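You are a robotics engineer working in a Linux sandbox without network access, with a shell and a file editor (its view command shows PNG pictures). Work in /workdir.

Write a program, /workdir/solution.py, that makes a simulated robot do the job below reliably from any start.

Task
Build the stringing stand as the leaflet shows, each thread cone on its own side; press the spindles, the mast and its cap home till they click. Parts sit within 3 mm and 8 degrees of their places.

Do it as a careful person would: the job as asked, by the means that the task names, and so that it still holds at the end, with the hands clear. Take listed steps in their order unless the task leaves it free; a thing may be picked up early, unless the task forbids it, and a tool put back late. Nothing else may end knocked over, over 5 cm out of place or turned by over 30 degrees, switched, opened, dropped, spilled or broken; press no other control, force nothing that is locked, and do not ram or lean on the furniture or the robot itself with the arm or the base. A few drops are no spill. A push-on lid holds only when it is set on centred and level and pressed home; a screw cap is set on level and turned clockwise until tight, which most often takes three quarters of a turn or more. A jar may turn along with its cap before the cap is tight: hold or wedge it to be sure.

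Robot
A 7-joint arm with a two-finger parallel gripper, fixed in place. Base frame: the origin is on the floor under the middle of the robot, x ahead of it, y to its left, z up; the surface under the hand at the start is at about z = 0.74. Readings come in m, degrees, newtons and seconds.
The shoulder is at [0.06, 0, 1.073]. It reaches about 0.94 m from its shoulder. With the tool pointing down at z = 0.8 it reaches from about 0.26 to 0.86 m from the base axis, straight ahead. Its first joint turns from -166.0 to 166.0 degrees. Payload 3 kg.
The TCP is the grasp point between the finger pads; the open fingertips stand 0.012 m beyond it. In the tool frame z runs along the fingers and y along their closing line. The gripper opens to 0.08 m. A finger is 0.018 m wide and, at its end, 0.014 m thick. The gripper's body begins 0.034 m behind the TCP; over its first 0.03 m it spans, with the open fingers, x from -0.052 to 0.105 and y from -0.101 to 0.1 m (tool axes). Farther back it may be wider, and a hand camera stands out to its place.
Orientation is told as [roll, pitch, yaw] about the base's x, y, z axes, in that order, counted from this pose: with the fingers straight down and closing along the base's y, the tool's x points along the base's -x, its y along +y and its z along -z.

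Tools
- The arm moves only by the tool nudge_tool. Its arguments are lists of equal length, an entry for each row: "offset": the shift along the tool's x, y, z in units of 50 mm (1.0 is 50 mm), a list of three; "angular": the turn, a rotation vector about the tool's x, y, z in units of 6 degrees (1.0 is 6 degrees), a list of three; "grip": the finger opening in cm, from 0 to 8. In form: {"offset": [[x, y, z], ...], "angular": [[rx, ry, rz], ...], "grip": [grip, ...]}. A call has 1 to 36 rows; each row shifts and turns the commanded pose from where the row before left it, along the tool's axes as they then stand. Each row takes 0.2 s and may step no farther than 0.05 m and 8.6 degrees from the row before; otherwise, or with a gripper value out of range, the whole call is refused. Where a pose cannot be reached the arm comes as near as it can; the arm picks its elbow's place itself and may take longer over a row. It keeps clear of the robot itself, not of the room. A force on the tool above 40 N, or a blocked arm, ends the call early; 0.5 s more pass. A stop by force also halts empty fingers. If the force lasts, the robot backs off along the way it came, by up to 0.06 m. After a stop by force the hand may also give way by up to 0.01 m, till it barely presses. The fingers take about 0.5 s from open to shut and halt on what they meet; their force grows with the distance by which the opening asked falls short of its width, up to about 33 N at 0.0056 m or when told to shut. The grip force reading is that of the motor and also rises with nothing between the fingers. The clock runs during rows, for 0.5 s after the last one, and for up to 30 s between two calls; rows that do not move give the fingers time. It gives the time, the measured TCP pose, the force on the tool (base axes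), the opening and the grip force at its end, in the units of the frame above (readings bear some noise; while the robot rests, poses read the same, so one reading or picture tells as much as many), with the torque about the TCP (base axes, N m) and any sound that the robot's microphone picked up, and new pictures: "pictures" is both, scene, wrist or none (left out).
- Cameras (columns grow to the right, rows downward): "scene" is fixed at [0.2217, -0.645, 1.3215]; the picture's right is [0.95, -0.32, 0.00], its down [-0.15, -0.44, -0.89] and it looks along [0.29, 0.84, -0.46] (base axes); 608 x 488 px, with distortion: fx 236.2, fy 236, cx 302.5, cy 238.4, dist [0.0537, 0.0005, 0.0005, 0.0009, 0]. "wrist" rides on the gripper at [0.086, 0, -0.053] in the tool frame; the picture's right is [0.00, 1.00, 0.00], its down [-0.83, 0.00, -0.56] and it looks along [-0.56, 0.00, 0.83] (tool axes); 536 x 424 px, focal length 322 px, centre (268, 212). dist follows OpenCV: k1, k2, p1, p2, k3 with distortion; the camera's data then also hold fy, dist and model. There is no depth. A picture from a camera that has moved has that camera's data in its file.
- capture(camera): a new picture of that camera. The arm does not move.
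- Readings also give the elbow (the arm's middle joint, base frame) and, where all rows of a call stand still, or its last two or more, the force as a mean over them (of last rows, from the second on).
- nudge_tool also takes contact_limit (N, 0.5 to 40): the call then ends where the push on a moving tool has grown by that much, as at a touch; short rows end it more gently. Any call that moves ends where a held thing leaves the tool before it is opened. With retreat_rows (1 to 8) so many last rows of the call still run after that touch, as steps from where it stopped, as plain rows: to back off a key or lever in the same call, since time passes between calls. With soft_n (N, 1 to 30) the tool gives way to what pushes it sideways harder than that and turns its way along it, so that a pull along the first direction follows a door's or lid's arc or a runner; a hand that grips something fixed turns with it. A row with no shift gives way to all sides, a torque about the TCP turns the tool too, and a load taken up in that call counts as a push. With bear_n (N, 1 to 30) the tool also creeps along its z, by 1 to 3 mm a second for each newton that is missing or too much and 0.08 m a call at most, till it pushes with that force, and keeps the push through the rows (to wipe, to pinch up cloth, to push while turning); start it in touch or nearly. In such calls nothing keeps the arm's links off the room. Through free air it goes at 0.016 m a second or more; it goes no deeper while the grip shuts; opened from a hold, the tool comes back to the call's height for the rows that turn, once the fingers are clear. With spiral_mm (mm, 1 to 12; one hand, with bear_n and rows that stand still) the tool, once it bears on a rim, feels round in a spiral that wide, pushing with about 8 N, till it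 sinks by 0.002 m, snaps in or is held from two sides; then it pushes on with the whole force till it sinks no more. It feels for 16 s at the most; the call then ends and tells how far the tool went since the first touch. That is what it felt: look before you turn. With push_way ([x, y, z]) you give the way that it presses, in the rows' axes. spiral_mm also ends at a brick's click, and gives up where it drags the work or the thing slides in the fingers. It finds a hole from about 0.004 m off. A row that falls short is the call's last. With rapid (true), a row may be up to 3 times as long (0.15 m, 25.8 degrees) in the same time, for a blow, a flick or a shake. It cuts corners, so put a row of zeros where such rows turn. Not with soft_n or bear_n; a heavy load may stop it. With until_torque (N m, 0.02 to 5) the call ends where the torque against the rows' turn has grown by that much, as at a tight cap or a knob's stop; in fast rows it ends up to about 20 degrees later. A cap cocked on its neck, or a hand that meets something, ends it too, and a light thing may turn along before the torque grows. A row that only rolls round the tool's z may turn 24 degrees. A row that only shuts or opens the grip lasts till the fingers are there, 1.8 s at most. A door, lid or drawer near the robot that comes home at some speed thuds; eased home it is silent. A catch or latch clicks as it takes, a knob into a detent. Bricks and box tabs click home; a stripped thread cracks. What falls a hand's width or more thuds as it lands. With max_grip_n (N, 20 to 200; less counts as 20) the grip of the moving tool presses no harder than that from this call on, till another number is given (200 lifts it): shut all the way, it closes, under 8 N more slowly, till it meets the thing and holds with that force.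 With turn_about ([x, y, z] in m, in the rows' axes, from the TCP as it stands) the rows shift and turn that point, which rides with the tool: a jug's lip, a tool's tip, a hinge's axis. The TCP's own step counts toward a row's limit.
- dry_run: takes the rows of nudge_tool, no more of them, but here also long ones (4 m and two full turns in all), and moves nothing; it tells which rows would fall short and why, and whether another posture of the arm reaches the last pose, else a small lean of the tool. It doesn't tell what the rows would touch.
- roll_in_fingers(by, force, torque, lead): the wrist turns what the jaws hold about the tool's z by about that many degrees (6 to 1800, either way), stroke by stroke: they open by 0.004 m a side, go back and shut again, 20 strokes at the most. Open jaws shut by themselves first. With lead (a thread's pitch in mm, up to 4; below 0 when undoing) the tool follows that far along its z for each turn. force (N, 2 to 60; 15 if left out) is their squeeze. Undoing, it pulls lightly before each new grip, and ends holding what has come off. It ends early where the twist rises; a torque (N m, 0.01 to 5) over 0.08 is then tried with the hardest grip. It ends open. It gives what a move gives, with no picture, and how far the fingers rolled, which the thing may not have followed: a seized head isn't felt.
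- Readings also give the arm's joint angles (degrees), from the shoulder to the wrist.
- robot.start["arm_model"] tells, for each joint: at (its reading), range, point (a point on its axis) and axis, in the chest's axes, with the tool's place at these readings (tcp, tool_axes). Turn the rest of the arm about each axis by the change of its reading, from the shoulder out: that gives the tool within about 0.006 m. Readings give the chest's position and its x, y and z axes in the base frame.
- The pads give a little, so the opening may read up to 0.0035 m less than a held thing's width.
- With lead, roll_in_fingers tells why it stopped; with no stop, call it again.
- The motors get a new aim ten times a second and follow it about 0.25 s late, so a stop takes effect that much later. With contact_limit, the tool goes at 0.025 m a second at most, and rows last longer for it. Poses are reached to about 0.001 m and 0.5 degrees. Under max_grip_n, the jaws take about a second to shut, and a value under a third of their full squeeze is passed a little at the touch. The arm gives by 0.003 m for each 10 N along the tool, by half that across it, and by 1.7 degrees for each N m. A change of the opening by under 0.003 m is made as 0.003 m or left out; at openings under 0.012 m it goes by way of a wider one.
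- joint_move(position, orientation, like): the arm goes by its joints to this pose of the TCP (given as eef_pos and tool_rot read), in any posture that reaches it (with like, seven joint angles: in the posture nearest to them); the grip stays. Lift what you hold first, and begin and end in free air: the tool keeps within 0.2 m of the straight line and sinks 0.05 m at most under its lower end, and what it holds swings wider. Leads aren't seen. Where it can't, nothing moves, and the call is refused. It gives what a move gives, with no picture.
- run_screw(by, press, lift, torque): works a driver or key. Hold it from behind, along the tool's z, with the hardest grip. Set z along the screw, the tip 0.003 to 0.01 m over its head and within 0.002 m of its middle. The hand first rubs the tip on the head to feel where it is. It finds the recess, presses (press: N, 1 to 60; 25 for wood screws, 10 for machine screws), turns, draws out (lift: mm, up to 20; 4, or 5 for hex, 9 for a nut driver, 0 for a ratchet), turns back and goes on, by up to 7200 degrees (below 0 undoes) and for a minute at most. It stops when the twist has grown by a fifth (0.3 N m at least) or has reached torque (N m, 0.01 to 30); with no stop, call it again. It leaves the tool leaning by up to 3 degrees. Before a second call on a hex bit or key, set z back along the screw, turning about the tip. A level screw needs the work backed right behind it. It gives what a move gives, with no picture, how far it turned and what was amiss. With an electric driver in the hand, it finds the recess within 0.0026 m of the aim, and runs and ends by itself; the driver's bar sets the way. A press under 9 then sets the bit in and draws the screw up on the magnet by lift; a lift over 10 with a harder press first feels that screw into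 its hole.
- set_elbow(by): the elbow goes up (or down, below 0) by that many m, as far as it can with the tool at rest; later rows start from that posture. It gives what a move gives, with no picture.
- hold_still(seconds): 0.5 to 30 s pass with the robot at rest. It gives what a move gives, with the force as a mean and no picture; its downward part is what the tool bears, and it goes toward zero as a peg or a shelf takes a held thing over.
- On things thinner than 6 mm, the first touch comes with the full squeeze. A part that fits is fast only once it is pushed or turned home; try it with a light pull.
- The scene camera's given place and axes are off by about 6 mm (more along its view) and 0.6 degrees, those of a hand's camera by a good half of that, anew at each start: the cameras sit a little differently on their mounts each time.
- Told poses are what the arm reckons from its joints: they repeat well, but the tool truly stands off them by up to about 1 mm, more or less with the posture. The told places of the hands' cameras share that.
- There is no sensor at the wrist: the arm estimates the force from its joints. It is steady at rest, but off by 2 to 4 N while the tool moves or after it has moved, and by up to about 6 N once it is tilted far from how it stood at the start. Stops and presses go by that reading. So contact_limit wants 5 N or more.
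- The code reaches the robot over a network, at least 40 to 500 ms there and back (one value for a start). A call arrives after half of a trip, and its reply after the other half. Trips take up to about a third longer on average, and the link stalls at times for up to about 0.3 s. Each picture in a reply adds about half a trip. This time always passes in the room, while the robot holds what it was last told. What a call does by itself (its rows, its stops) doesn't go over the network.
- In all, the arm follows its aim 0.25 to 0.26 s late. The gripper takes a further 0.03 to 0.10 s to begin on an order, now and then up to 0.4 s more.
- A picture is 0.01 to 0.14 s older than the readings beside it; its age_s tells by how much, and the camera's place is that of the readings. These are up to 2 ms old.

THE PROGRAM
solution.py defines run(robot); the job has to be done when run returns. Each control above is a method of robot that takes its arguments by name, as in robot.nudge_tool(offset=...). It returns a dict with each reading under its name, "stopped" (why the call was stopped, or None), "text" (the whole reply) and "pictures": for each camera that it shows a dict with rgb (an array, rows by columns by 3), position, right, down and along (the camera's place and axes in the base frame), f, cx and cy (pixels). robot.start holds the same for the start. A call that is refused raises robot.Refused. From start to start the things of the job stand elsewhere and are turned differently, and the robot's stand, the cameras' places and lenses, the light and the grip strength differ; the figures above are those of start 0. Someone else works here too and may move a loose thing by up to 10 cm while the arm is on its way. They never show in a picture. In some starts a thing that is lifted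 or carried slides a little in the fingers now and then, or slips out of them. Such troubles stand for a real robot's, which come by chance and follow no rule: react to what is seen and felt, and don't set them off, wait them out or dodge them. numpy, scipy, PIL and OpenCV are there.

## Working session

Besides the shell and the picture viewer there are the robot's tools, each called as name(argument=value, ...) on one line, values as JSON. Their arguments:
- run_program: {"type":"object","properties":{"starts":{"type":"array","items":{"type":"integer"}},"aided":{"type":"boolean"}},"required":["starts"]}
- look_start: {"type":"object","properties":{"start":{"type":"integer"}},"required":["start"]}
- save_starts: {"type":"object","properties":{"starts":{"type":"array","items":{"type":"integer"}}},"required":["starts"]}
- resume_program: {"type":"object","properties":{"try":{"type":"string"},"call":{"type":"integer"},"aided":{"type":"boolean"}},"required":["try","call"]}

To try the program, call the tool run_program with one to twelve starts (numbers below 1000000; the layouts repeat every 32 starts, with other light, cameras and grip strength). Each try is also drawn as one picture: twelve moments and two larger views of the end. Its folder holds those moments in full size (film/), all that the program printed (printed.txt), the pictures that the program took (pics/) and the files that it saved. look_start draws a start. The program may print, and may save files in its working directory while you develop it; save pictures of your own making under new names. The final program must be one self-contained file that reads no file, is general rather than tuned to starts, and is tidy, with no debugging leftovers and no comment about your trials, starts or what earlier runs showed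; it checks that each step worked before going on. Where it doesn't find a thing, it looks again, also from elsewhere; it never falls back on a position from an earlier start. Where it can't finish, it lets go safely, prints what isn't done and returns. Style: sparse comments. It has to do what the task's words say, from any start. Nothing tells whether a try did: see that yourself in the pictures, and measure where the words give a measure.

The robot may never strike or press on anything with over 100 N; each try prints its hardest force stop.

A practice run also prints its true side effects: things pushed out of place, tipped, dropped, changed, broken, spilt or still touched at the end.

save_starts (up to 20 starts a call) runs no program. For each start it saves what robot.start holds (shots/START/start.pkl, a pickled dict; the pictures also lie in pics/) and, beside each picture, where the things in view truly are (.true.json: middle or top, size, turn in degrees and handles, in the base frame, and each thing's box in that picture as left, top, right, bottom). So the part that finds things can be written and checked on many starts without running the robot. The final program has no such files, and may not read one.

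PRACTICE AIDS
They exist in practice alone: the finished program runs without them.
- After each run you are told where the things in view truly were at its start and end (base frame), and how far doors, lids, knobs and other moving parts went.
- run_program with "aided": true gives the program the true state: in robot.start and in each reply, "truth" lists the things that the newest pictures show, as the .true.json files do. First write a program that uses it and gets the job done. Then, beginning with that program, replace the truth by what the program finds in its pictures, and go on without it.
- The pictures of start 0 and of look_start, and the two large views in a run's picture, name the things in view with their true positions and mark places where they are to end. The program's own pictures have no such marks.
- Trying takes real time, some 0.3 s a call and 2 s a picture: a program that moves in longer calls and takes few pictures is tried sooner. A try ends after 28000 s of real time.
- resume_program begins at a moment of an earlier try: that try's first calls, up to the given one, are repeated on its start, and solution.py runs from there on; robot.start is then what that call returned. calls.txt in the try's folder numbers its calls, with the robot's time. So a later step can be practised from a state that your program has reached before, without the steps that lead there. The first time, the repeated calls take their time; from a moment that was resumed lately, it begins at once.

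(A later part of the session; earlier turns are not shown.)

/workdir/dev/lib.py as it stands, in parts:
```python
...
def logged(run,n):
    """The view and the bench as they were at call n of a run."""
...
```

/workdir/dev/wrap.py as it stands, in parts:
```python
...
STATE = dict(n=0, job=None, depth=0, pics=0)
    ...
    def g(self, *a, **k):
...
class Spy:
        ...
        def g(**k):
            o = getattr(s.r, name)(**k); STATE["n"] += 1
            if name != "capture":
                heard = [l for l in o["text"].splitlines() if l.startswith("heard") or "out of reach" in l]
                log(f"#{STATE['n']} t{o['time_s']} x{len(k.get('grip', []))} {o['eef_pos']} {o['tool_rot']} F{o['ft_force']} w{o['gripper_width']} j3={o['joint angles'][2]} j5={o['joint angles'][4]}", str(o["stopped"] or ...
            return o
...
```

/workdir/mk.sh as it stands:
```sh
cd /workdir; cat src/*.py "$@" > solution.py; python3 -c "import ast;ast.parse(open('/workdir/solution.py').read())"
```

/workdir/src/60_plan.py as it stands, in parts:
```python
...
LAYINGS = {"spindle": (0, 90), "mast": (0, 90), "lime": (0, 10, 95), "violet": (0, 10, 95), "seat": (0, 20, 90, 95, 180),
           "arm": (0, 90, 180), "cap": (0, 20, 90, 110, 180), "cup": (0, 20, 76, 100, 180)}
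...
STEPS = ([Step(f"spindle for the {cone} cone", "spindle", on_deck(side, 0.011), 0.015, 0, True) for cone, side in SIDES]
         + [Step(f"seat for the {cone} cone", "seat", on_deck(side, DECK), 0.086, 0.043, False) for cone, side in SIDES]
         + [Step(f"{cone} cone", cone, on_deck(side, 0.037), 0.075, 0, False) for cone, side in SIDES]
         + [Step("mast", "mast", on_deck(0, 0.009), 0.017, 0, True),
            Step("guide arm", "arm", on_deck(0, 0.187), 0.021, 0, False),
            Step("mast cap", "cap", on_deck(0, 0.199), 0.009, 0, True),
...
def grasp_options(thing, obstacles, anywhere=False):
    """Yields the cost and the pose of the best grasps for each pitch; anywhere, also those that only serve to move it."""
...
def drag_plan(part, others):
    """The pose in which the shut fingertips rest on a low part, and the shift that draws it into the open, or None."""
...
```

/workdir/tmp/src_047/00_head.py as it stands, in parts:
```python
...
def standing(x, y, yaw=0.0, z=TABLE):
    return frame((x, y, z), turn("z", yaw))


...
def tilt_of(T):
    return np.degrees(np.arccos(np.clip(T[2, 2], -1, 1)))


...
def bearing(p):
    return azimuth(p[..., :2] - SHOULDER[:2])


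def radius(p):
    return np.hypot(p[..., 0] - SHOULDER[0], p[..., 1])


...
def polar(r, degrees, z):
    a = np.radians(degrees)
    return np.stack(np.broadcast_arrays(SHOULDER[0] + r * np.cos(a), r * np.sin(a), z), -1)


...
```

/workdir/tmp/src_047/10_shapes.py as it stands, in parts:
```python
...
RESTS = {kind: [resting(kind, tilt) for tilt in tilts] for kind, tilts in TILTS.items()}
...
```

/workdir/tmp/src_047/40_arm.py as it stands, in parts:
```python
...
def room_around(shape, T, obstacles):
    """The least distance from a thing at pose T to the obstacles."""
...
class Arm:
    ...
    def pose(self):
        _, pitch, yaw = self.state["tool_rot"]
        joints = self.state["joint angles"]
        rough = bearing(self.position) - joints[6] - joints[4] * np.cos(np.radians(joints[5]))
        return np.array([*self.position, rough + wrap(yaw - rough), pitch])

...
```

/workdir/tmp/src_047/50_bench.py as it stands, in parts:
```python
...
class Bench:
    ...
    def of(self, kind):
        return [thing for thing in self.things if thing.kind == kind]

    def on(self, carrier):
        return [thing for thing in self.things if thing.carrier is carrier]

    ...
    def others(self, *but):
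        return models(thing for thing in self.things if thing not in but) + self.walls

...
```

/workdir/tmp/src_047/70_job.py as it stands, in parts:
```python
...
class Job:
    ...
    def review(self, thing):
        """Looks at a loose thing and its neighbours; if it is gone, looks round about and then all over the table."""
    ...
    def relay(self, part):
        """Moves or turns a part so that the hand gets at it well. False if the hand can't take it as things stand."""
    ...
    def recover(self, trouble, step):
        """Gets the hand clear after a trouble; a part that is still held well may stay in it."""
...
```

```bash
cd /workdir && cat dev/flipper.py dev/resume.py dev/dropper.py; cat src/50_bench.py
```

```text
# ---- development: has the guide arm turned face down, so that it must be turned back
LIE = dict(on=True, again=False)
_tf, _pd, _co = Bench.tell_faces, Job.put_down, Job.carry_out
def tell_faces(self, views, part, last):
    _tf(self, views, part, last)
    if LIE["on"] and part.pose[2, 2] > .7:
        part.place = about(part.middle, 180 * part.pose[:3, 0]) @ part.pose
    elif LIE["on"]:
        LIE.update(on=False, again=True)
def put_down(self, part, planned=None):
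    _pd(self, part, planned)
    if part.kind == "arm" and LIE["again"] and tilt_of(part.pose) < 1:
        part.fell, LIE["again"] = True, False
def carry_out(self, step):
    if step.kind == "arm": self.bench.of("arm")[0].fell = True
    return _co(self, step)
Bench.tell_faces, Job.put_down, Job.carry_out = tell_faces, put_down, carry_out


def survey(self):
    b=self.bench; b.mount=np.array([-0.0005229709380840078, 0.0015964708908198949, -0.0031124557854769965, -0.005523892271053747, 0.0010952310495456663, -0.0021253112381103964]); b.table=np.array([5.064835548400879, 4.970009803771973, 4.806772708892822])
    rows=[('leaflet', [[0.05926, 0.99824, 0.0, 0.83364], [-0.99824, 0.05926, 0.0, -0.04624], [0.0, 0.0, 1.0, 0.74], [0.0, 0.0, 0.0, 1.0]], -1), ('base', [[0.10767, 0.99419, 0.0, 0.60454], [-0.99419, 0.10767, 0.0, 0.00404], [0.0, 0.0, 1.0, 0.74], [0.0, 0.0, 0.0, 1.0]], -1), ('lime', [[1.0, 0.0, 0.0, -0.07], [0.0, 1.0, 0.0, 0.02], [0.0, 0.0, 1.0, 0.037], [0.0, 0.0, 0.0, 1.0]], 1), ('violet', [[1.0, 0.0, 0.0, 0.07], [0.0, 1.0, 0.0, 0.02], [0.0, 0.0, 1.0, 0.037], [0.0, 0.0, 0.0, 1.0]], 1), ('arm', [[-0.29419, -0.95575, 0.0, 0.475], [0.95575, -0.29419, 0.0, -0.0151], [0.0, 0.0, 1.0, 0.74], [0.0, 0.0, 0.0, 1.0]], -1), ('seat', [[1.0, 0.0, 0.0, -0.07], [0.0, 1.0, 0.0, 0.02], [0.0, 0.0, 1.0, 0.026], [0.0, 0.0, 0.0, 1.0]], 1), ('seat', [[1.0, 0.0, 0.0, 0.07], [0.0, 1.0, 0.0, 0.02], [0.0, 0.0, 1.0, 0.026], [0.0, 0.0, 0.0, 1.0]], 1), ('block', [[-0.2946, 0.95562, 0.0, 0.56387], [-0.95562, -0.2946, 0.0, -0.27491], [0.0, 0.0, 1.0, 0.74], [0.0, 0.0, 0.0, 1.0]], -1), ('spindle', [[1.0, 0.0, 0.0, -0.07], [0.0, 1.0, 0.0, 0.02], [0.0, 0.0, 1.0, 0.011], [0.0, 0.0, 0.0, 1.0]], 1), ('spindle', [[1.0, 0.0, 0.0, 0.07], [0.0, 1.0, 0.0, 0.02], [0.0, 0.0, 1.0, 0.011], [0.0, 0.0, 0.0, 1.0]],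 1), ('mast', [[1.0, 0.0, 0.0, 0.0], [0.0, 1.0, 0.0, 0.02], [0.0, 0.0, 1.0, 0.009], [0.0, 0.0, 0.0, 1.0]], 1), ('cap', [[1.0, 0.0, 0.0, 0.67859], [-0.0, 1.0, 0.0, -0.27265], [0.0, 0.0, 1.0, 0.74], [0.0, 0.0, 0.0, 1.0]], -1), ('cup', [[1.0, 0.0, 0.0, 0.53161], [-0.0, 1.0, 0.0, 0.434], [0.0, 0.0, 1.0, 0.74], [0.0, 0.0, 0.0, 1.0]], -1)]
    b.things=[Thing(k,np.array(T)) for k,T,c in rows]
    for t,(k,T,c) in zip(b.things,rows): t.carrier=None if c<0 else b.things[c]
    b.fence(); self.arm.grip=self.arm.opening; b.of("arm")[0].fell=True
Job.survey=survey
_carry=Job.carry_out
def carry_out(self,step):
    if STEPS.index(step)<7: return self.faults.pop(step.name)
    return _carry(self,step)
Job.carry_out=carry_out
ATTEMPTS=1


# ---- development: lets parts fall on their way
_line_up = Job.line_up
DROP = {}
def line_up(self, part, step):
    arm = self.arm
    if not DROP:
        DROP["rng"] = rng = np.random.default_rng(int(abs(arm.robot.start["pictures"]["scene"]["rgb"].astype(float).sum())) % 100003)
        DROP["steps"] = {STEPS[i].name for i in rng.choice(10, 3, replace=False, p=np.array([2, 2, 1, 1, 1, 1, 3, 1.5, 1.5, 1.5]) / 15.5)}
    rng = DROP["rng"]
    if step.name in DROP["steps"]:
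        DROP["steps"].remove(step.name)
        rise = step.entry - step.drop + HOVER
        cost, pose = best_placing(part.kind, part.place, frame(UP * step.drop) @ self.base.pose @ step.place, rise, self.bench.others(part))
        balls = np.vstack([hand_balls(arm.opening), thing_balls(part.shape, part.place)])
        route = [arm.pose, *plan_route(arm.pose, raised(pose, rise + .03), balls, self.bench.others(part), CRUISE)]
        poses = np.vstack([between(a, b, .04) for a, b in zip(route, route[1:]) if np.abs(a - b).max() > 1e-6])
        n = max(1, int(len(poses) * rng.uniform(.25, .8)))
        lean = rng.choice([0, 20, -20])
        poses[:n + 3, 4] += lean * np.minimum(np.arange(1, len(poses[:n + 3]) + 1) / max(n, 5), 1)
        arm.follow(poses[:n])
        least, arm.least_opening, arm.grip = arm.least_opening, 0, min(.08, GRIPS[part.kind].width + .012)
        print(f"#{STATE['n']} DROP {part.kind} {lean}"); log("DROP", short(part))
        arm.follow(poses[n:n + 3])
        arm.least_opening, arm.grip = least, 0
        arm.move(raised(arm.pose, .02), step=.004)
    return _line_up(self, part, step)
Job.line_up = line_up


# ---------------------------------------------------------------- what stands where

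WANTED = {"leaflet": 1, "base": 1, "lime": 1, "violet": 1, "arm": 1, "seat": 2, "block": 1, "cap": 1, "cup": 1}
LEAST_MERIT = 0.15
IN_BLOCK = [("spindle", frame((-0.055, 0, 0.013))), ("spindle", frame((0, 0, 0.013))), ("mast", frame((0.055, 0, 0.011)))]


class Thing:
    """Its place is told in its carrier's frame, or in the robot's if it lies loose."""

    def __init__(self, kind, place, carrier=None):
        self.kind, self.shape, self.place, self.carrier = kind, SHAPES[kind], place, carrier
        self.gripped = None
        self.fell = self.missed = False
        self.tries = 0

    @property
    def pose(self):
        return self.place if self.carrier is None else self.carrier.frame @ self.place

    frame = pose

    @property
    def middle(self):
        return apply(self.pose, self.shape.middle)


def models(things):
    return [(thing.shape, thing.pose) for thing in things]


class Bench:
    def __init__(self, arm):
        self.arm = arm
        self.things = []
        self.mount = np.zeros(6)
        self.table = None
        self.ahead = 0.0
        self.walls = []

    def of(self, kind):
        return [thing for thing in self.things if thing.kind == kind]

    def on(self, carrier):
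        return [thing for thing in self.things if thing.carrier is carrier]

    def riders(self, thing):
        return [(rider.shape, rider.place) for rider in self.on(thing)]

    def others(self, *but):
        return models(thing for thing in self.things if thing not in but) + self.walls

    def missing(self):
        return [kind for kind, count in WANTED.items() if len(self.of(kind)) < count]

    def look(self):
        picture = self.arm.robot.capture(camera="wrist")["pictures"]["wrist"]
        return View(picture, self.arm.tool, self.arm.opening, self.mount)

    def colour(self, view, kind, T, seen):
        """How well these points of a thing's core match its paint, and how much darker they are than its surround."""
        shape = SHAPES[kind]
        pixels = view.project(apply(T, shape.core[seen]))
        inner, glare = sample(view.level, pixels), sample(view.glare(self.table), pixels)
        around = np.median(sample(view.level, view.project(surround(view, shape, T))), 0)
        match = max(likeness(inner, table, kind, glare).mean() for table in (self.table, around))
        return match, np.median((around - inner).mean(1))

    def judge(self, view, kind, T, blockers, riders=()):
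        """The share of a thing in sight, its merit in this picture, and its pose. Riders are told in its frame."""
        riders = [(shape, T @ place) for shape, place in riders]
        seen = view.sees(apply(T, SHAPES[kind].core), [*blockers, *riders])
        if seen.mean() < 0.3:
            return 0.0, 0.0, T
        support, T = refine(view, kind, T, blockers, riders)
        match, darker = self.colour(view, kind, T, seen)
        # The robot's own stand has the colour of the black parts, but not the table's round it.
        return seen.mean(), support * match * (kind not in ("seat", "cap") or darker > 0.2), T

    def locate(self, views, kind, blockers, centre=None, riders=()):
        """The pose on the table that these pictures agree on best, or None."""
        found = [f for view in views for f in search(view, kind, self.table, blockers, np.eye(4), centre)]
        found = [(merit, T) for merit, T in sorted(found, key=lambda f: -f[0]) if merit > 0.08 and not any(
            min(s.distance(apply(inverse(U) @ T, SHAPES[kind].core)).min() for s in shape.solids) < 0.003
            for shape, U in blockers)]
        best = (LEAST_MERIT, None)
        for merit, T in found[:6]:
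            for T in [T, T @ frame(R=turn("z", 180))] if riders else [T]:
                shares, merits, poses = zip(*[self.judge(view, kind, T, blockers, riders) for view in views])
                weights = np.square(shares)
                agreed = np.sqrt(merit * np.dot(weights, merits) / (weights.sum() + 0.2))
                if agreed > best[0]:
                    best = (agreed, poses[np.argmax(weights * merits)])
        return best[1]

    def take_stock(self, views):
        for kind in self.missing():
            riders = [(SHAPES[rider], place) for rider, place in IN_BLOCK] if kind == "block" else ()
            while kind in self.missing() and (T := self.locate(views, kind, self.others(), riders=riders)) is not None:
                thing = Thing(kind, T)
                self.things += [thing] + [Thing(rider, place, thing) for rider, place in IN_BLOCK if riders]

    def fence(self):
        """Takes the table's middle from where the things stand, and the room to end a little beyond them."""
        places = np.array([thing.middle for thing in self.things])
        self.ahead = (bearing(places).min() + bearing(places).max()) / 2
        half = np.abs((places - SHOULDER) @ heading(self.ahead + 90)).max() + 0.25
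        self.walls = [(WALL, standing(*SHOULDER[:2], self.ahead) @ frame((0, side * half, 0))) for side in (-1, 1)]

    def check(self, view, thing):
        """Brings a loose thing's place up to date. False if it isn't there, None if this picture can't tell."""
        share, merit, T = self.judge(view, thing.kind, thing.pose, self.others(thing, *self.on(thing)), self.riders(thing))
        if share < 0.5:
            return None
        if merit > LEAST_MERIT:
            thing.place = T
        return bool(merit > LEAST_MERIT)

    def find_again(self, view, thing, nearby):
        """Searches a picture for a loose thing, and takes the find unless the known place fits better."""
        others, riders = self.others(thing, *self.on(thing)), self.riders(thing)
        T = self.locate([view], thing.kind, others, thing.middle if nearby else None, riders)
        if T is not None:
            fits = [self.judge(view, thing.kind, U, others, riders) for U in (T, thing.pose)]
            thing.place = max(fits, key=lambda fit: fit[1])[2]
        return T is not None

    def agreement(self, views, part, T):
        """How well these pictures bear out a part's own outline at this pose, and its merit against other poses."""
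        others, found = self.others(part), [(0.55, 0, 0, 0)]
        neighbours = models(thing for thing in self.things
                            if thing is not part and apart(thing.middle, T[:3, 3]) < thing.shape.size + 0.2)
        for view in views:
            core = apply(T, part.shape.core)
            seen = view.sees(core, others) & view.is_free(core)
            points, normals = outline(view, part.shape, T, others)
            pixels = view.project(apply(T, points))
            own = view.is_free(apply(T, points)) & ~runs_along(view, pixels, normals, neighbours)
            if seen.mean() > 0.3 and own.sum() > 10:
                offsets, weights = find_edges(view, pixels[own], normals[own], 1.5)
                met = weights * np.exp(-offsets ** 2)
                found.append((seen.mean(), met.mean(), self.colour(view, part.kind, T, seen)[0], (met - 0.2).sum()))
        shares, supports, colours, explained = np.transpose(found)
        support, colour = np.average([supports, colours], 1, shares ** 2)
        return support, support * np.sqrt(colour) * explained.sum()

    def sightings(self, views, part, centre, reach, height=0.012):
        """Poses round a spot, of any height and tilt, at which the pictures may show a fallen part."""
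        leaflet = self.of("leaflet")[0]
        blockers = self.others(part, *self.of("base"), *self.of("block"))
        # The leaflet's white margin looks like a rod that lies in front of it.
        for view in views:
            view.free &= ~view.covered([(leaflet.shape, leaflet.pose @ frame((0, -0.006, 0)))])
        found = []
        for view, rest in product(views, RESTS[part.kind]):
            for merit, T in search(view, part.kind, self.table, blockers, frame(UP * height) @ rest, centre, reach, 0.12):
                match, T = raise_along_sight(view, views, part.shape, T)
                found.append((match ** 3 * merit, T))
        distinct = []
        for _, T in sorted(found, key=lambda f: -f[0]):
            if all(np.linalg.norm(T[:3, 2:] - U[:3, 2:], axis=0) @ [0.02, 1] > 0.005 for U in distinct):
                distinct.append(T)
        return distinct[:8]

    def find_fallen(self, views, part, starts, strictly=False):
        """Fits a part from each of these poses and keeps the best that rests on something. False if none is borne out."""
        others, rated = self.others(part), []
        least_support, least_merit, slack = (0.24, 80 * part.shape.size, 0.007) if strictly else (0.18, 0, 0.03)
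        for T in (fit_freely(views, part.shape, start, others) for start in starts):
            support, merit = self.agreement(views, part, T)
            afloat = min(apply(T, part.shape.points)[:, 2].min() - TABLE, max(room_around(part.shape, T, others), 0))
            if support > least_support and merit > least_merit:
                rated.append((merit / (1 + (afloat / slack) ** 2), T))
        if rated:
            part.place = max(rated, key=lambda fit: fit[0])[1]
        return bool(rated)

    def tell_ends(self, near, far, part):
        """Settles by near pictures just how a fallen part lies, and which end is which."""
        T, views = part.pose, near + far
        turned = about(part.middle, 180 * heading(azimuth(T[:3, 2]) + 90)) @ T
        height = apply(T, part.shape.points)[:, 2].min() - TABLE
        starts = [T, raise_along_sight(views[0], views, part.shape, turned)[1]]
        found = self.find_fallen(views, part, starts + self.sightings(near, part, part.middle, 0.03, height), strictly=True)
        off = min((tilt - tilt_of(part.pose) for tilt in TILTS[part.kind]), key=abs)
        if abs(off) < 1.5:
            part.place = about(part.middle, off * heading(azimuth(part.pose[:3, 2]) + 90)) @ part.pose
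        return found

    def tell_faces(self, views, part, last):
        """Settles which of the guide arm's faces is which: only its top has wide pale rings round the eyelets."""
        ways = [part.pose, about(part.middle, 180 * part.pose[:3, 0]) @ part.pose]
        down, up = sorted(ways, key=lambda T: T[2, 2])
        ticks, pale = np.linspace(-0.008, 0.008, 17), []
        for view, side in product(views, (-1, 1)):
            points = apply(up, lattice(side * SOCKET_X + ticks, ticks, part.shape.high[2]))
            if up[2, 2] > 0.7 and view.sees(points, self.others(part)).all() and view.is_free(points).all():
                pink = sample(view.level, view.project(points)) @ CHANNELS[0]
                pale.append(np.mean(pink < np.percentile(pink, (10, 90)).mean()))
        if pale:
            part.place = up if np.median(pale) > 0.36 else down
        else:
            part.place = max(ways, key=lambda T: T[:3, 2] @ last[:3, 2])

    def calibrate(self, views, base):
        """Finds how the camera truly sits on the hand, from the base seen from several sides and then the fingers too."""
        def scene(v, with_pads=False):
            for view in views:
                view.remount(v[3:])
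            pads = [pad for view in views for pad in view.pads()] if with_pads else []
            return [(view, SHAPES["base"], base @ standing(*v[:3], 0), []) for view in views] + pads

        spread = [0.01, 0.01, 2] + [0.004] * 6
        v = fit_edges(scene, spread, (12, 9, 6, 4, 2.5, 1.5))[0]
        v, support = fit_edges(lambda v: scene(v, True), spread, (7, 5, 3, 2, 1.5, 1.5), start=v)
        if support > 0.45:
            self.mount = v[3:]
        return support > 0.45

    def fit_base(self, view):
        """The base's pose in a near picture, with its height left a little free, or None if it isn't there."""
        base = self.of("base")[0]
        riders = self.on(base)
        rest = self.others(base, *riders)

        def scene(v):
            T = base.place @ standing(*v)
            members = [(base.shape, T)] + [(rider.shape, T @ rider.place) for rider in riders]
            return [(view, shape, U, members + rest) for shape, U in members]

        near = [*best_shift(view, base.shape, base.place, models(riders) + rest)[:2] @ base.place[:2, :2], 0, 0]
        fits = [fit_edges(scene, [0.003, 0.003, 1, 0.001], (8, 5, 3, 2, 1.5)),
                fit_edges(scene, [0.006, 0.006, 1, 0.001], (5, 3, 2, 1.5), near)]
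        v, support = fits[fits[1][1] > fits[0][1] + 0.03]
        return base.place @ standing(*v) if support > 0.3 else None

    def fit_near(self, view, thing):
        """Where a near picture shows a thing, within some millimetres of its known place."""
        others = self.others(thing)
        starts = [thing.pose, frame(best_shift(view, thing.shape, thing.pose, others)) @ thing.pose]
        return max((refine(view, thing.kind, T, others, slack=0.002) for T in starts), key=lambda fit: fit[0])

    def fit_held(self, view, part):
        """Brings the place of a part in the fingers up to date; it may have slid or swung."""
        support, part.place = fit_in_hand(view, part.shape, part.gripped, 1)
        starts = slid_places(view, part.shape, part.place)
        better, place = max((fit_in_hand(view, part.shape, start, 3) for start in starts), key=lambda fit: fit[0])
        if better > support + 0.07:
            support, part.place, part.gripped = better, place, place
        return support
```

```bash
cd /workdir && cat > dev/overturn.py <<'E'


# ---- development: turns parts upside down first
_co, _rightable = Job.carry_out, rightable
OVER = {"cap": (70, 160), "cup": (76, 160), "seat": (90, 160)}
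def carry_out(self, step):
    global rightable
    if step is STEPS[0]:
        OVER.pop(("cup", "seat")[int(abs(self.arm.robot.start["pictures"]["scene"]["rgb"].astype(float).sum())) % 2])
    if step.kind in OVER:
        kind = step.kind; keep = LAYINGS[kind]; rightable = lambda *a: True
        part = next(t for t in self.bench.of(kind) if t.carrier is None)
        try:
            for tilt in OVER.pop(kind):
                LAYINGS[kind] = (tilt,)
                self.review(part)
                print(f"#{STATE['n']} OVER {kind} from {tilt_of(part.pose):.0f} to {tilt}", self.relay(part))
        except Trouble as e:
            LAYINGS[kind], rightable = keep, _rightable
            self.recover(e, step)
        LAYINGS[kind], rightable = keep, _rightable
    return _co(self, step)
Job.carry_out = carry_out
E
sh mk.sh dev/wrap.py dev/overturn.py
```

```text
(no output)
```

run_program(starts=[155,5,9,16,21,30,76,84])

```text
start 155: the program ran to its end; ended at 1336 s after 515 calls; force stops 0; side effects: none; picture: runs/048_start155/film.png
truly, at the start (base frame, m): stringing stand base middle [0.57, -0.1, 0.753], turned -90.0 degrees; cone seat middle [0.655, 0.078, 0.751], turned 27.0 degrees; lime thread cone middle [0.366, 0.212, 0.798], turned -109.0 degrees; cone seat middle [0.686, -0.011, 0.751], turned -179.0 degrees; violet thread cone middle [0.521, 0.122, 0.798], turned 147.0 degrees; thread guide arm middle [0.392, -0.203, 0.746], turned 57.0 degrees; small bead cup middle [0.676, 0.226, 0.753], turned 155.0 degrees; cone spindle middle [0.613, -0.304, 0.803], turned -106.0 degrees; cone spindle middle [0.598, -0.357, 0.803], turned -106.0 degrees; square mast middle [0.583, -0.41, 0.85], turned -106.0 degrees;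 mast cap middle [0.648, -0.482, 0.75], turned 8.0 degrees
truly, at the end (base frame, m): stringing stand base middle [0.57, -0.1, 0.753], turned -90.0 degrees; cone seat middle [0.591, -0.03, 0.777], turned -2.0 degrees; lime thread cone middle [0.59, -0.03, 0.835], turned -147.0 degrees; cone seat middle [0.59, -0.17, 0.777], turned -175.0 degrees; violet thread cone middle [0.59, -0.17, 0.835], turned 84.0 degrees; thread guide arm middle [0.59, -0.1, 0.932], turned 90.0 degrees; small bead cup middle [0.535, -0.1, 0.761], turned 39.0 degrees; square mast middle [0.59, -0.1, 0.849], turned -90.0 degrees; mast cap middle [0.59, -0.1, 0.948], turned 161.0 degrees
#99 travel: it slipped in the fingers
#143 travel: it slipped in the fingers
#253 OVER cap from 0 to 70 True
#292 pick: it slipped in the fingers
#343 take_hold: the grip missed
#405 OVER cup from 0 to 76 True
#434 OVER cup from 81 to 160 True
The stand is built.
515 calls 137 pics 1955s cpu 513s

start 5: the program ran to its end; ended at 1302 s after 488 calls; force stops 0; side effects: none; picture: runs/048_start5/film.png
truly, at the start (base frame, m): stringing stand base middle [0.667, -0.155, 0.753], turned 83.0 degrees; cone seat middle [0.439, -0.193, 0.751], turned 85.0 degrees; lime thread cone middle [0.637, 0.275, 0.798], turned -29.0 degrees; cone seat middle [0.532, 0.025, 0.751], turned -81.0 degrees; violet thread cone middle [0.76, 0.159, 0.798], turned -113.0 degrees; thread guide arm middle [0.573, -0.37, 0.746], turned 168.0 degrees; small bead cup middle [0.538, 0.15, 0.753], turned 149.0 degrees; cone spindle middle [0.727, -0.33, 0.803], turned -94.0 degrees; cone spindle middle [0.724, -0.385, 0.803], turned -94.0 degrees; square mast middle [0.72, -0.44, 0.85], turned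 -94.0 degrees; mast cap middle [0.553, -0.072, 0.75], turned -175.0 degrees
truly, at the end (base frame, m): stringing stand base middle [0.667, -0.155, 0.753], turned 83.0 degrees; cone seat middle [0.639, -0.222, 0.777], turned 38.0 degrees; lime thread cone middle [0.638, -0.222, 0.835], turned -75.0 degrees; cone seat middle [0.655, -0.083, 0.777], turned -32.0 degrees; violet thread cone middle [0.656, -0.083, 0.835], turned -154.0 degrees; thread guide arm middle [0.646, -0.152, 0.932], turned -97.0 degrees; small bead cup middle [0.701, -0.159, 0.761], turned -140.0 degrees; square mast middle [0.647, -0.153, 0.849], turned 173.0 degrees; mast cap middle [0.647, -0.153, 0.948], turned -6.0 degrees
#70 OVER seat from 0 to 90 True
#99 OVER seat from 90 to 160 True
#318 OVER cap from 0 to 70 True
#347 OVER cap from 90 to 160 True
The stand is built.
488 calls 130 pics 2103s cpu 597s

start 9: the program ran to its end; ended at 1297 s after 467 calls; force stops 0; side effects: none; picture: runs/048_start9/film.png
truly, at the start (base frame, m): stringing stand base middle [0.687, 0.204, 0.753], turned 68.0 degrees; cone seat middle [0.495, 0.136, 0.751], turned 148.0 degrees; lime thread cone middle [0.648, 0.418, 0.798], turned -88.0 degrees; cone seat middle [0.701, 0.569, 0.751], turned -47.0 degrees; violet thread cone middle [0.503, 0.372, 0.798], turned -79.0 degrees; thread guide arm middle [0.52, -0.042, 0.746], turned -52.0 degrees; small bead cup middle [0.514, 0.515, 0.753], turned -24.0 degrees; cone spindle middle [0.679, -0.057, 0.803], turned -89.0 degrees; cone spindle middle [0.68, -0.112, 0.803], turned -89.0 degrees; square mast middle [0.681, -0.167, 0.85], turned -89.0 degrees; mast cap middle [0.813, -0.089, 0.75], turned 23.0 degrees
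truly, at the end (base frame, m): stringing stand base middle [0.687, 0.204, 0.753], turned 68.0 degrees; lime thread cone middle [0.641, 0.148, 0.835], turned -139.0 degrees; violet thread cone middle [0.695, 0.277, 0.835], turned -84.0 degrees; thread guide arm middle [0.668, 0.211, 0.932], turned 68.0 degrees; small bead cup middle [0.719, 0.191, 0.761], turned 43.0 degrees; square mast middle [0.668, 0.212, 0.849], turned -23.0 degrees; mast cap middle [0.668, 0.212, 0.948], turned 84.0 degrees; stringing stand leaflet middle [0.944, 0.172, 0.873], turned -99.0 degrees
#211 OVER cap from 0 to 70 True
#241 OVER cap from 90 to 160 True
#356 OVER cup from 0 to 76 True
#385 OVER cup from 81 to 160 True
The stand is built.
467 calls 121 pics 2161s cpu 617s

start 16: the program ran to its end; ended at 1985 s after 742 calls; force stops 0; side effects: none; picture: runs/048_start16/film.png
truly, at the start (base frame, m): stringing stand base middle [0.536, -0.103, 0.753], turned -44.0 degrees; cone seat middle [0.491, 0.314, 0.751], turned -23.0 degrees; lime thread cone middle [0.737, 0.224, 0.798], turned -90.0 degrees; cone seat middle [0.712, 0.117, 0.751], turned -110.0 degrees; violet thread cone middle [0.612, 0.192, 0.798], turned 72.0 degrees; thread guide arm middle [0.512, -0.366, 0.746], turned 160.0 degrees; small bead cup middle [0.733, 0.339, 0.753], turned -118.0 degrees; cone spindle middle [0.715, -0.288, 0.803], turned -69.0 degrees; cone spindle middle [0.734, -0.34, 0.803], turned -69.0 degrees; square mast middle [0.754, -0.391, 0.85], turned -69.0 degrees; mast cap middle [0.702, 0.007, 0.75], turned 6.0 degrees
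truly, at the end (base frame, m): stringing stand base middle [0.536, -0.103, 0.753], turned -44.0 degrees; cone seat middle [0.499, -0.04, 0.777], turned -73.0 degrees; lime thread cone middle [0.499, -0.041, 0.835], turned -126.0 degrees; cone seat middle [0.6, -0.138, 0.777], turned -63.0 degrees; violet thread cone middle [0.601, -0.138, 0.835], turned 39.0 degrees; thread guide arm middle [0.55, -0.089, 0.932], turned 136.0 degrees; small bead cup middle [0.512, -0.128, 0.761], turned 78.0 degrees; square mast middle [0.55, -0.089, 0.849], turned 135.0 degrees; mast cap middle [0.55, -0.089, 0.948], turned 19.0 degrees
#74 pick: it slipped in the fingers
#226 OVER cap from 0 to 70 True
#255 OVER cap from 90 to 160 True
#319 take_hold: the grip missed
#391 take_hold: the grip missed
#468 travel: it slipped in the fingers
#508 OVER cup from 0 to 76 True
#537 OVER cup from 81 to 160 True
#573 take_hold: the grip missed
#617 pick: it slipped in the fingers
#639 take_hold: the grip missed
The stand is built.
742 calls 208 pics 2482s cpu 774s

start 21: the program ran to its end; ended at 1154 s after 449 calls; force stops 0; side effects: none; picture: runs/048_start21/film.png
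truly, at the start (base frame, m): stringing stand base middle [0.352, -0.43, 0.753], turned -140.0 degrees; cone seat middle [0.536, -0.372, 0.751], turned -39.0 degrees; lime thread cone middle [0.309, -0.149, 0.798], turned 19.0 degrees; cone seat middle [0.649, -0.2, 0.751], turned 106.0 degrees; violet thread cone middle [0.482, -0.485, 0.798], turned -113.0 degrees; thread guide arm middle [0.12, -0.555, 0.746], turned 48.0 degrees; small bead cup middle [0.561, -0.127, 0.753], turned -81.0 degrees; cone spindle middle [0.295, -0.643, 0.803], turned -158.0 degrees; cone spindle middle [0.244, -0.663, 0.803], turned -158.0 degrees; square mast middle [0.192, -0.683, 0.85], turned -158.0 degrees; mast cap middle [0.22, -0.354, 0.75], turned -46.0 degrees; stringing stand leaflet middle [0.603, -0.611, 0.873], turned -135.0 degrees; spindle block middle [0.244, -0.663, 0.754], turned -158.0 degrees
truly, at the end (base frame, m): stringing stand base middle [0.352, -0.43, 0.753], turned -140.0 degrees; cone seat middle [0.312, -0.491, 0.777], turned -111.0 degrees; lime thread cone middle [0.418, -0.401, 0.835], turned 13.0 degrees; cone seat middle [0.418, -0.4, 0.777], turned 94.0 degrees; violet thread cone middle [0.311, -0.492, 0.835], turned 179.0 degrees; thread guide arm middle [0.365, -0.446, 0.932], turned -140.0 degrees; small bead cup middle [0.33, -0.404, 0.761], turned -137.0 degrees; square mast middle [0.365, -0.446, 0.849], turned -140.0 degrees; mast cap middle [0.365, -0.446, 0.948], turned -9.0 degrees
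#205 OVER cap from 0 to 70 True
#234 OVER cap from 90 to 160 True
#335 OVER cup from 0 to 76 True
#364 OVER cup from 81 to 160 True
The stand is built.
449 calls 118 pics 1770s cpu 435s

start 30: the program ran to its end; ended at 1387 s after 518 calls; force stops 0; side effects: none; picture: runs/048_start30/film.png
truly, at the start (base frame, m): stringing stand base middle [0.261, 0.41, 0.753], turned -50.0 degrees; cone seat middle [0.35, 0.524, 0.751], turned 65.0 degrees; lime thread cone middle [0.589, 0.497, 0.798], turned 61.0 degrees; cone seat middle [0.219, 0.795, 0.751], turned -180.0 degrees; violet thread cone middle [0.327, 0.744, 0.798], turned 64.0 degrees; thread guide arm middle [0.539, 0.319, 0.746], turned 127.0 degrees; small bead cup middle [0.469, 0.607, 0.753], turned 45.0 degrees; cone spindle middle [0.642, 0.422, 0.803], turned -58.0 degrees; cone spindle middle [0.671, 0.375, 0.803], turned -58.0 degrees; square mast middle [0.7, 0.328, 0.85], turned -58.0 degrees; mast cap middle [0.8, 0.417, 0.75], turned -8.0 degrees
truly, at the end (base frame, m): stringing stand base middle [0.261, 0.41, 0.753], turned -50.0 degrees; lime thread cone middle [0.232, 0.478, 0.835], turned 52.0 degrees; violet thread cone middle [0.322, 0.368, 0.835], turned -42.0 degrees; thread guide arm middle [0.277, 0.423, 0.932], turned 134.0 degrees; small bead cup middle [0.234, 0.388, 0.761], turned 32.0 degrees; square mast middle [0.277, 0.423, 0.849], turned 39.0 degrees; mast cap middle [0.277, 0.423, 0.948], turned 13.0 degrees
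#205 OVER cap from 0 to 70 True
#235 OVER cap from 90 to 160 True
#267 take_hold: it is not where it was
#373 OVER cup from 0 to 76 True
#402 OVER cup from 80 to 160 True
#472 line_up: it can't be brought there as it is held
The stand is built.
518 calls 139 pics 2023s cpu 503s

start 76: the program ran to its end; ended at 1253 s after 509 calls; force stops 1, the hardest at 40 N; side effects: none; picture: runs/048_start76/film.png
truly, at the start (base frame, m): stringing stand base middle [0.451, 0.238, 0.753], turned -140.0 degrees; cone seat middle [0.218, 0.482, 0.751], turned 145.0 degrees; lime thread cone middle [0.405, 0.459, 0.798], turned -69.0 degrees; cone seat middle [0.287, 0.584, 0.751], turned -118.0 degrees; violet thread cone middle [0.543, 0.535, 0.798], turned -124.0 degrees; thread guide arm middle [0.671, 0.192, 0.746], turned 165.0 degrees; small bead cup middle [0.389, 0.607, 0.753], turned -9.0 degrees; cone spindle middle [0.728, 0.297, 0.803], turned -13.0 degrees; cone spindle middle [0.782, 0.284, 0.803], turned -13.0 degrees; square mast middle [0.836, 0.272, 0.85], turned -13.0 degrees; mast cap middle [0.333, 0.401, 0.75], turned 146.0 degrees
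truly, at the end (base frame, m): stringing stand base middle [0.451, 0.238, 0.753], turned -140.0 degrees; cone seat middle [0.518, 0.268, 0.777], turned 104.0 degrees; lime thread cone middle [0.519, 0.269, 0.835], turned -92.0 degrees; cone seat middle [0.41, 0.178, 0.777], turned 152.0 degrees; violet thread cone middle [0.41, 0.178, 0.835], turned 179.0 degrees; thread guide arm middle [0.463, 0.223, 0.932], turned -140.0 degrees; small bead cup middle [0.428, 0.265, 0.761], turned -51.0 degrees; square mast middle [0.464, 0.223, 0.849], turned -140.0 degrees; mast cap middle [0.464, 0.223, 0.948], turned 104.0 degrees
#208 OVER cap from 0 to 70 True
#237 OVER cap from 90 to 160 True
#302 take_hold: the grip missed
#365 OVER cup from 0 to 76 True
#394 OVER cup from 82 to 160 True
The stand is built.
509 calls 137 pics 1883s cpu 472s

start 84: the program ran to its end; ended at 324 s after 117 calls; force stops 0; side effects: none; picture: runs/048_start84/film.png
truly, at the start (base frame, m): stringing stand base middle [0.396, 0.331, 0.753], turned -35.0 degrees; cone seat middle [0.535, 0.583, 0.751], turned 76.0 degrees; lime thread cone middle [0.408, 0.649, 0.798], turned -125.0 degrees; cone seat middle [0.389, 0.811, 0.751], turned 110.0 degrees; violet thread cone middle [0.629, 0.499, 0.798], turned -156.0 degrees; thread guide arm middle [0.68, 0.26, 0.746], turned -58.0 degrees; small bead cup middle [0.259, 0.503, 0.753], turned 164.0 degrees; cone spindle middle [0.669, 0.409, 0.803], turned -35.0 degrees; cone spindle middle [0.714, 0.377, 0.803], turned -35.0 degrees; square mast middle [0.759, 0.345, 0.85], turned -35.0 degrees; mast cap middle [0.797, 0.193, 0.75], turned -15.0 degrees
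truly, at the end (base frame, m): stringing stand base middle [0.396, 0.331, 0.753], turned -35.0 degrees; cone seat middle [0.351, 0.388, 0.777], turned -18.0 degrees; lime thread cone middle [0.408, 0.649, 0.798], turned -125.0 degrees; cone seat middle [0.363, 0.855, 0.751], turned 108.0 degrees; violet thread cone middle [0.629, 0.499, 0.798], turned -156.0 degrees; thread guide arm middle [0.68, 0.26, 0.746], turned -58.0 degrees; small bead cup middle [0.259, 0.503, 0.753], turned 164.0 degrees; cone spindle middle [0.351, 0.388, 0.802], turned -70.0 degrees; cone spindle middle [0.465, 0.307, 0.802], turned -88.0 degrees; square mast middle [0.759, 0.345, 0.85], turned -35.0 degrees; mast cap middle [0.797, 0.193, 0.75], turned -15.0 degrees
#96 take_hold: it is not where it was
#99 fetch: the hand can't get at it
#102 fetch: the hand can't get at it
#105 fetch: the hand can't get at it
#108 fetch: the hand can't get at it
#111 fetch: the hand can't get at it
#114 fetch: the hand can't get at it
#117 fetch: the hand can't get at it
Stopped: the hand can't get at it
Not done: seat for the violet cone (the hand can't get at it)
Not done: lime cone (not begun)
Not done: violet cone (not begun)
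Not done: mast (not begun)
Not done: guide arm (not begun)
Not done: mast cap (not begun)
Not done: bead cup (not begun)
117 calls 31 pics 590s cpu 140s
```

```bash
cd /workdir && grep -n "carry_out seat for the violet" runs/048_start84/log.txt; awk '/carry_out seat for the violet/{f=1} f' runs/048_start84/log.txt | cut -c1-200 | sed 's/  */ /g' | grep -v riders | head -60
```

```text
217:> carry_out seat for the violet cone
> carry_out seat for the violet cone
 > mount seat for the violet cone
 > fetch seat for the violet cone
 > make_room seat for the violet cone
 choose seat for the violet cone -> (seat[0.3897 0.8124 0.7400 y0.0 t0.0] (0.3897 0.8124 0.7572 y217.9 p45.0)) s0.56
 > review seat[0.3897 0.8124 0.7400 y0.0 t0.0]
 > travel (0.2931 0.5745 1.1300 y67.9 p15.0)
 #92 t252.5 x10 [0.2931, 0.5755, 1.1304] [0.3, 15.2, 68.0] F[2.3, 0.6, -1.9] w0.0682 j3=3.9 j5=-1.1 
 > glance view93 seat[0.3897 0.8124 0.7400 y0.0 t0.0]
 locate (view93) seat [0.3895 0.8124 0.7508] () -> [0.3895 0.8124 0.7400 y0.0 t0.0] s0.22
 find_again view93 seat[0.3895 0.8124 0.7400 y0.0 t0.0] -> True s0.72
 choose seat for the violet cone -> (seat[0.3895 0.8124 0.7400 y0.0 t0.0] (0.3895 0.8124 0.7572 y217.9 p45.0)) s0.72
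 > pick seat[0.3895 0.8124 0.7400 y0.0 t0.0] (0.3895 0.8124 0.7572 y217.9 p45.0)
 > take_hold seat[0.3895 0.8124 0.7400 y0.0 t0.0] (0.3895 0.8124 0.7572 y217.9 p45.0)
 > travel (0.3895 0.8124 0.7952 y217.9 p45.0)
 #94 t262.0 x30 [0.3913, 0.812, 0.845] [0.4, 45.0, -141.8] F[1.4, -0.4, -2.6] w0.0781 j3=8.4 j5=-62.8 
 #95 t265.1 x11 [0.3893, 0.8129, 0.7956] [0.3, 45.0, -141.8] F[1.0, -1.4, -1.1] w0.0781 j3=7.3 j5=-62.7 
 fit_near view96 seat[0.3895 0.8124 0.7400 y0.0 t0.0] -> (0.06686 [0.3798 0.8125 0.7400 y-0.0 t0.0]) s0.07
 !! Trouble take_hold it is not where it was
 > recover it is not where it was seat for the violet cone
 #97 t268.1 x6 [0.3893, 0.8119, 0.845] [-0.5, 45.3, -142.4] F[2.0, -1.3, -3.7] w0.0781 j3=7.7 j5=-63.0 
 > mount seat for the violet cone
 > fetch seat for the violet cone
 > make_room seat for the violet cone
 choose seat for the violet cone -> (seat[0.3895 0.8124 0.7400 y0.0 t0.0] (0.3895 0.8124 0.7572 y217.9 p45.0)) s0.07
 > review seat[0.3895 0.8124 0.7400 y0.0 t0.0]
 > travel (0.2931 0.5745 1.1300 y67.9 p15.0)
 #98 t276.3 x30 [0.2937, 0.5741, 1.1311] [-0.2, 15.2, 67.9] F[-0.6, -0.1, -2.1] w0.0781 j3=6.9 j5=-2.5 
 > glance view99 seat[0.3895 0.8124 0.7400 y0.0 t0.0]
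 check view99 seat[0.3895 0.8124 0.7400 y0.0 t0.0] -> False s0.04
 locate (view99) seat [0.3895 0.8124 0.7508] () -> [0.3636 0.8554 0.7400 y0.0 t0.0] s0.72
 find_again view99 seat[0.3895 0.8124 0.7400 y0.0 t0.0] -> True s0.04
 choose seat for the violet cone -> (seat[0.3636 0.8554 0.7400 y0.0 t0.0] None) s0.04
 > relay seat[0.3636 0.8554 0.7400 y0.0 t0.0]
 < False
 > unblock seat[0.3636 0.8554 0.7400 y0.0 t0.0]
 < False
 > drag seat[0.3636 0.8554 0.7400 y0.0 t0.0]
 < False
 !! Trouble fetch the hand can't get at it
 > recover the hand can't get at it seat for the violet cone
 #100 t281.1 x1 [0.2939, 0.5749, 1.1332] [-0.2, 15.1, 68.0] F[0.1, 0.8, -3.2] w0.0781 j3=6.9 j5=-2.5 
 > mount seat for the violet cone
 > fetch seat for the violet cone
 > make_room seat for the violet cone
 choose seat for the violet cone -> (seat[0.3636 0.8554 0.7400 y0.0 t0.0] None) s0.04
 > review seat[0.3636 0.8554 0.7400 y0.0 t0.0]
 > travel (0.2674 0.5843 1.1300 y70.5 p15.0)
 #101 t283.3 x1 [0.2671, 0.5847, 1.1305] [0.2, 15.1, 70.5] F[1.6, 1.3, -0.6] w0.0781 j3=8.3 j5=-2.5 
 > glance view102 seat[0.3636 0.8554 0.7400 y0.0 t0.0]
 locate (view102) seat [0.3641 0.8567 0.7508] () -> [0.3641 0.8567 0.7400 y0.0 t0.0] s0.72
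 find_again view102 seat[0.3641 0.8567 0.7400 y0.0 t0.0] -> True s0.72
 choose seat for the violet cone -> (seat[0.3641 0.8567 0.7400 y0.0 t0.0] None) s0.72
 > relay seat[0.3641 0.8567 0.7400 y0.0 t0.0]
 < False
 > unblock seat[0.3641 0.8567 0.7400 y0.0 t0.0]
 < False
 > drag seat[0.3641 0.8567 0.7400 y0.0 t0.0]
 < False
 !! Trouble fetch the hand can't get at it
```

View /workdir/runs/048_start84/film.png

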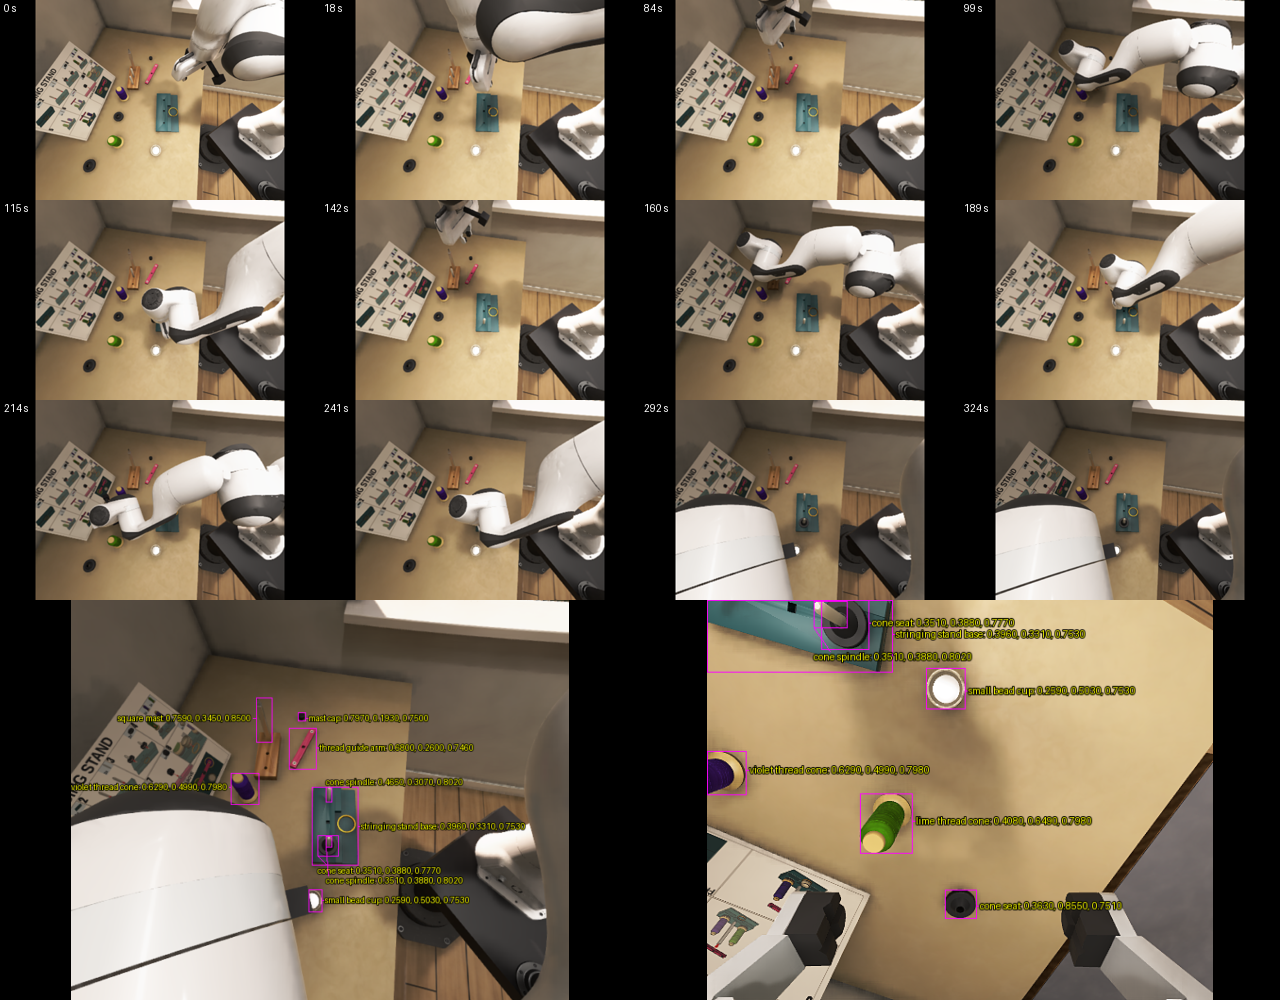

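```bash
cd /workdir && cat > dev/t_far.py <<'E'
exec(open('/workdir/dev/lib.py').read())
v,b=logged('048_start84',102)
part=[t for t in b.of('seat') if t.carrier is None][0]; part.place=standing(0.3641,0.8567); base=b.of('base')[0]
print(radius(part.pose[:3,3]),bearing(part.pose[:3,3]),b.ahead)
loose=[o for o in b.on(None) if o.kind in RESTS and o is not part]
for name,obs in (('all',b.others(part)),('no loose',b.others(part,*loose)),('walls only',b.walls),('none',[])):
    o=list(grasp_options(part,obs,anywhere=True))
    print(name,len(o),[('%.0f'%c,'y%.0f p%.0f'%(g[3]-bearing(g),g[4])) for c,g in o])
for w in b.walls: print('wall',room_around(part.shape,part.pose,[w]))
for r in (.86,.88,.9,.92,.94,.96,.98):
    part.place=standing(*polar(r,0,0)[:2])
    o=list(grasp_options(part,[],anywhere=True)); print(r,[('%.0f'%c,'y%.0f p%.0f'%(g[3]-bearing(g),g[4])) for c,g in o], drag_plan(part,b.walls[:1]) is not None)
E
OMP_NUM_THREADS=1 python3 dev/t_far.py
```

```text
0.9090718893464916 70.45683043282334 42.57407994604898
all 0 []
no loose 0 []
walls only 0 []
none 0 []
wall 1.0215802489150596
wall 0.17130035520262737
0.86 [('5', 'y180 p25'), ('3', 'y174 p30'), ('3', 'y174 p35'), ('3', 'y162 p40'), ('5', 'y162 p45'), ('8', 'y156 p50'), ('8', 'y0 p-25'), ('10', 'y0 p-30')] True
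0.88 [('7', 'y180 p40'), ('7', 'y180 p45'), ('10', 'y180 p50')] False
0.9 [] False
0.92 [] False
0.94 [] False
0.96 [] False
0.98 [] False
```

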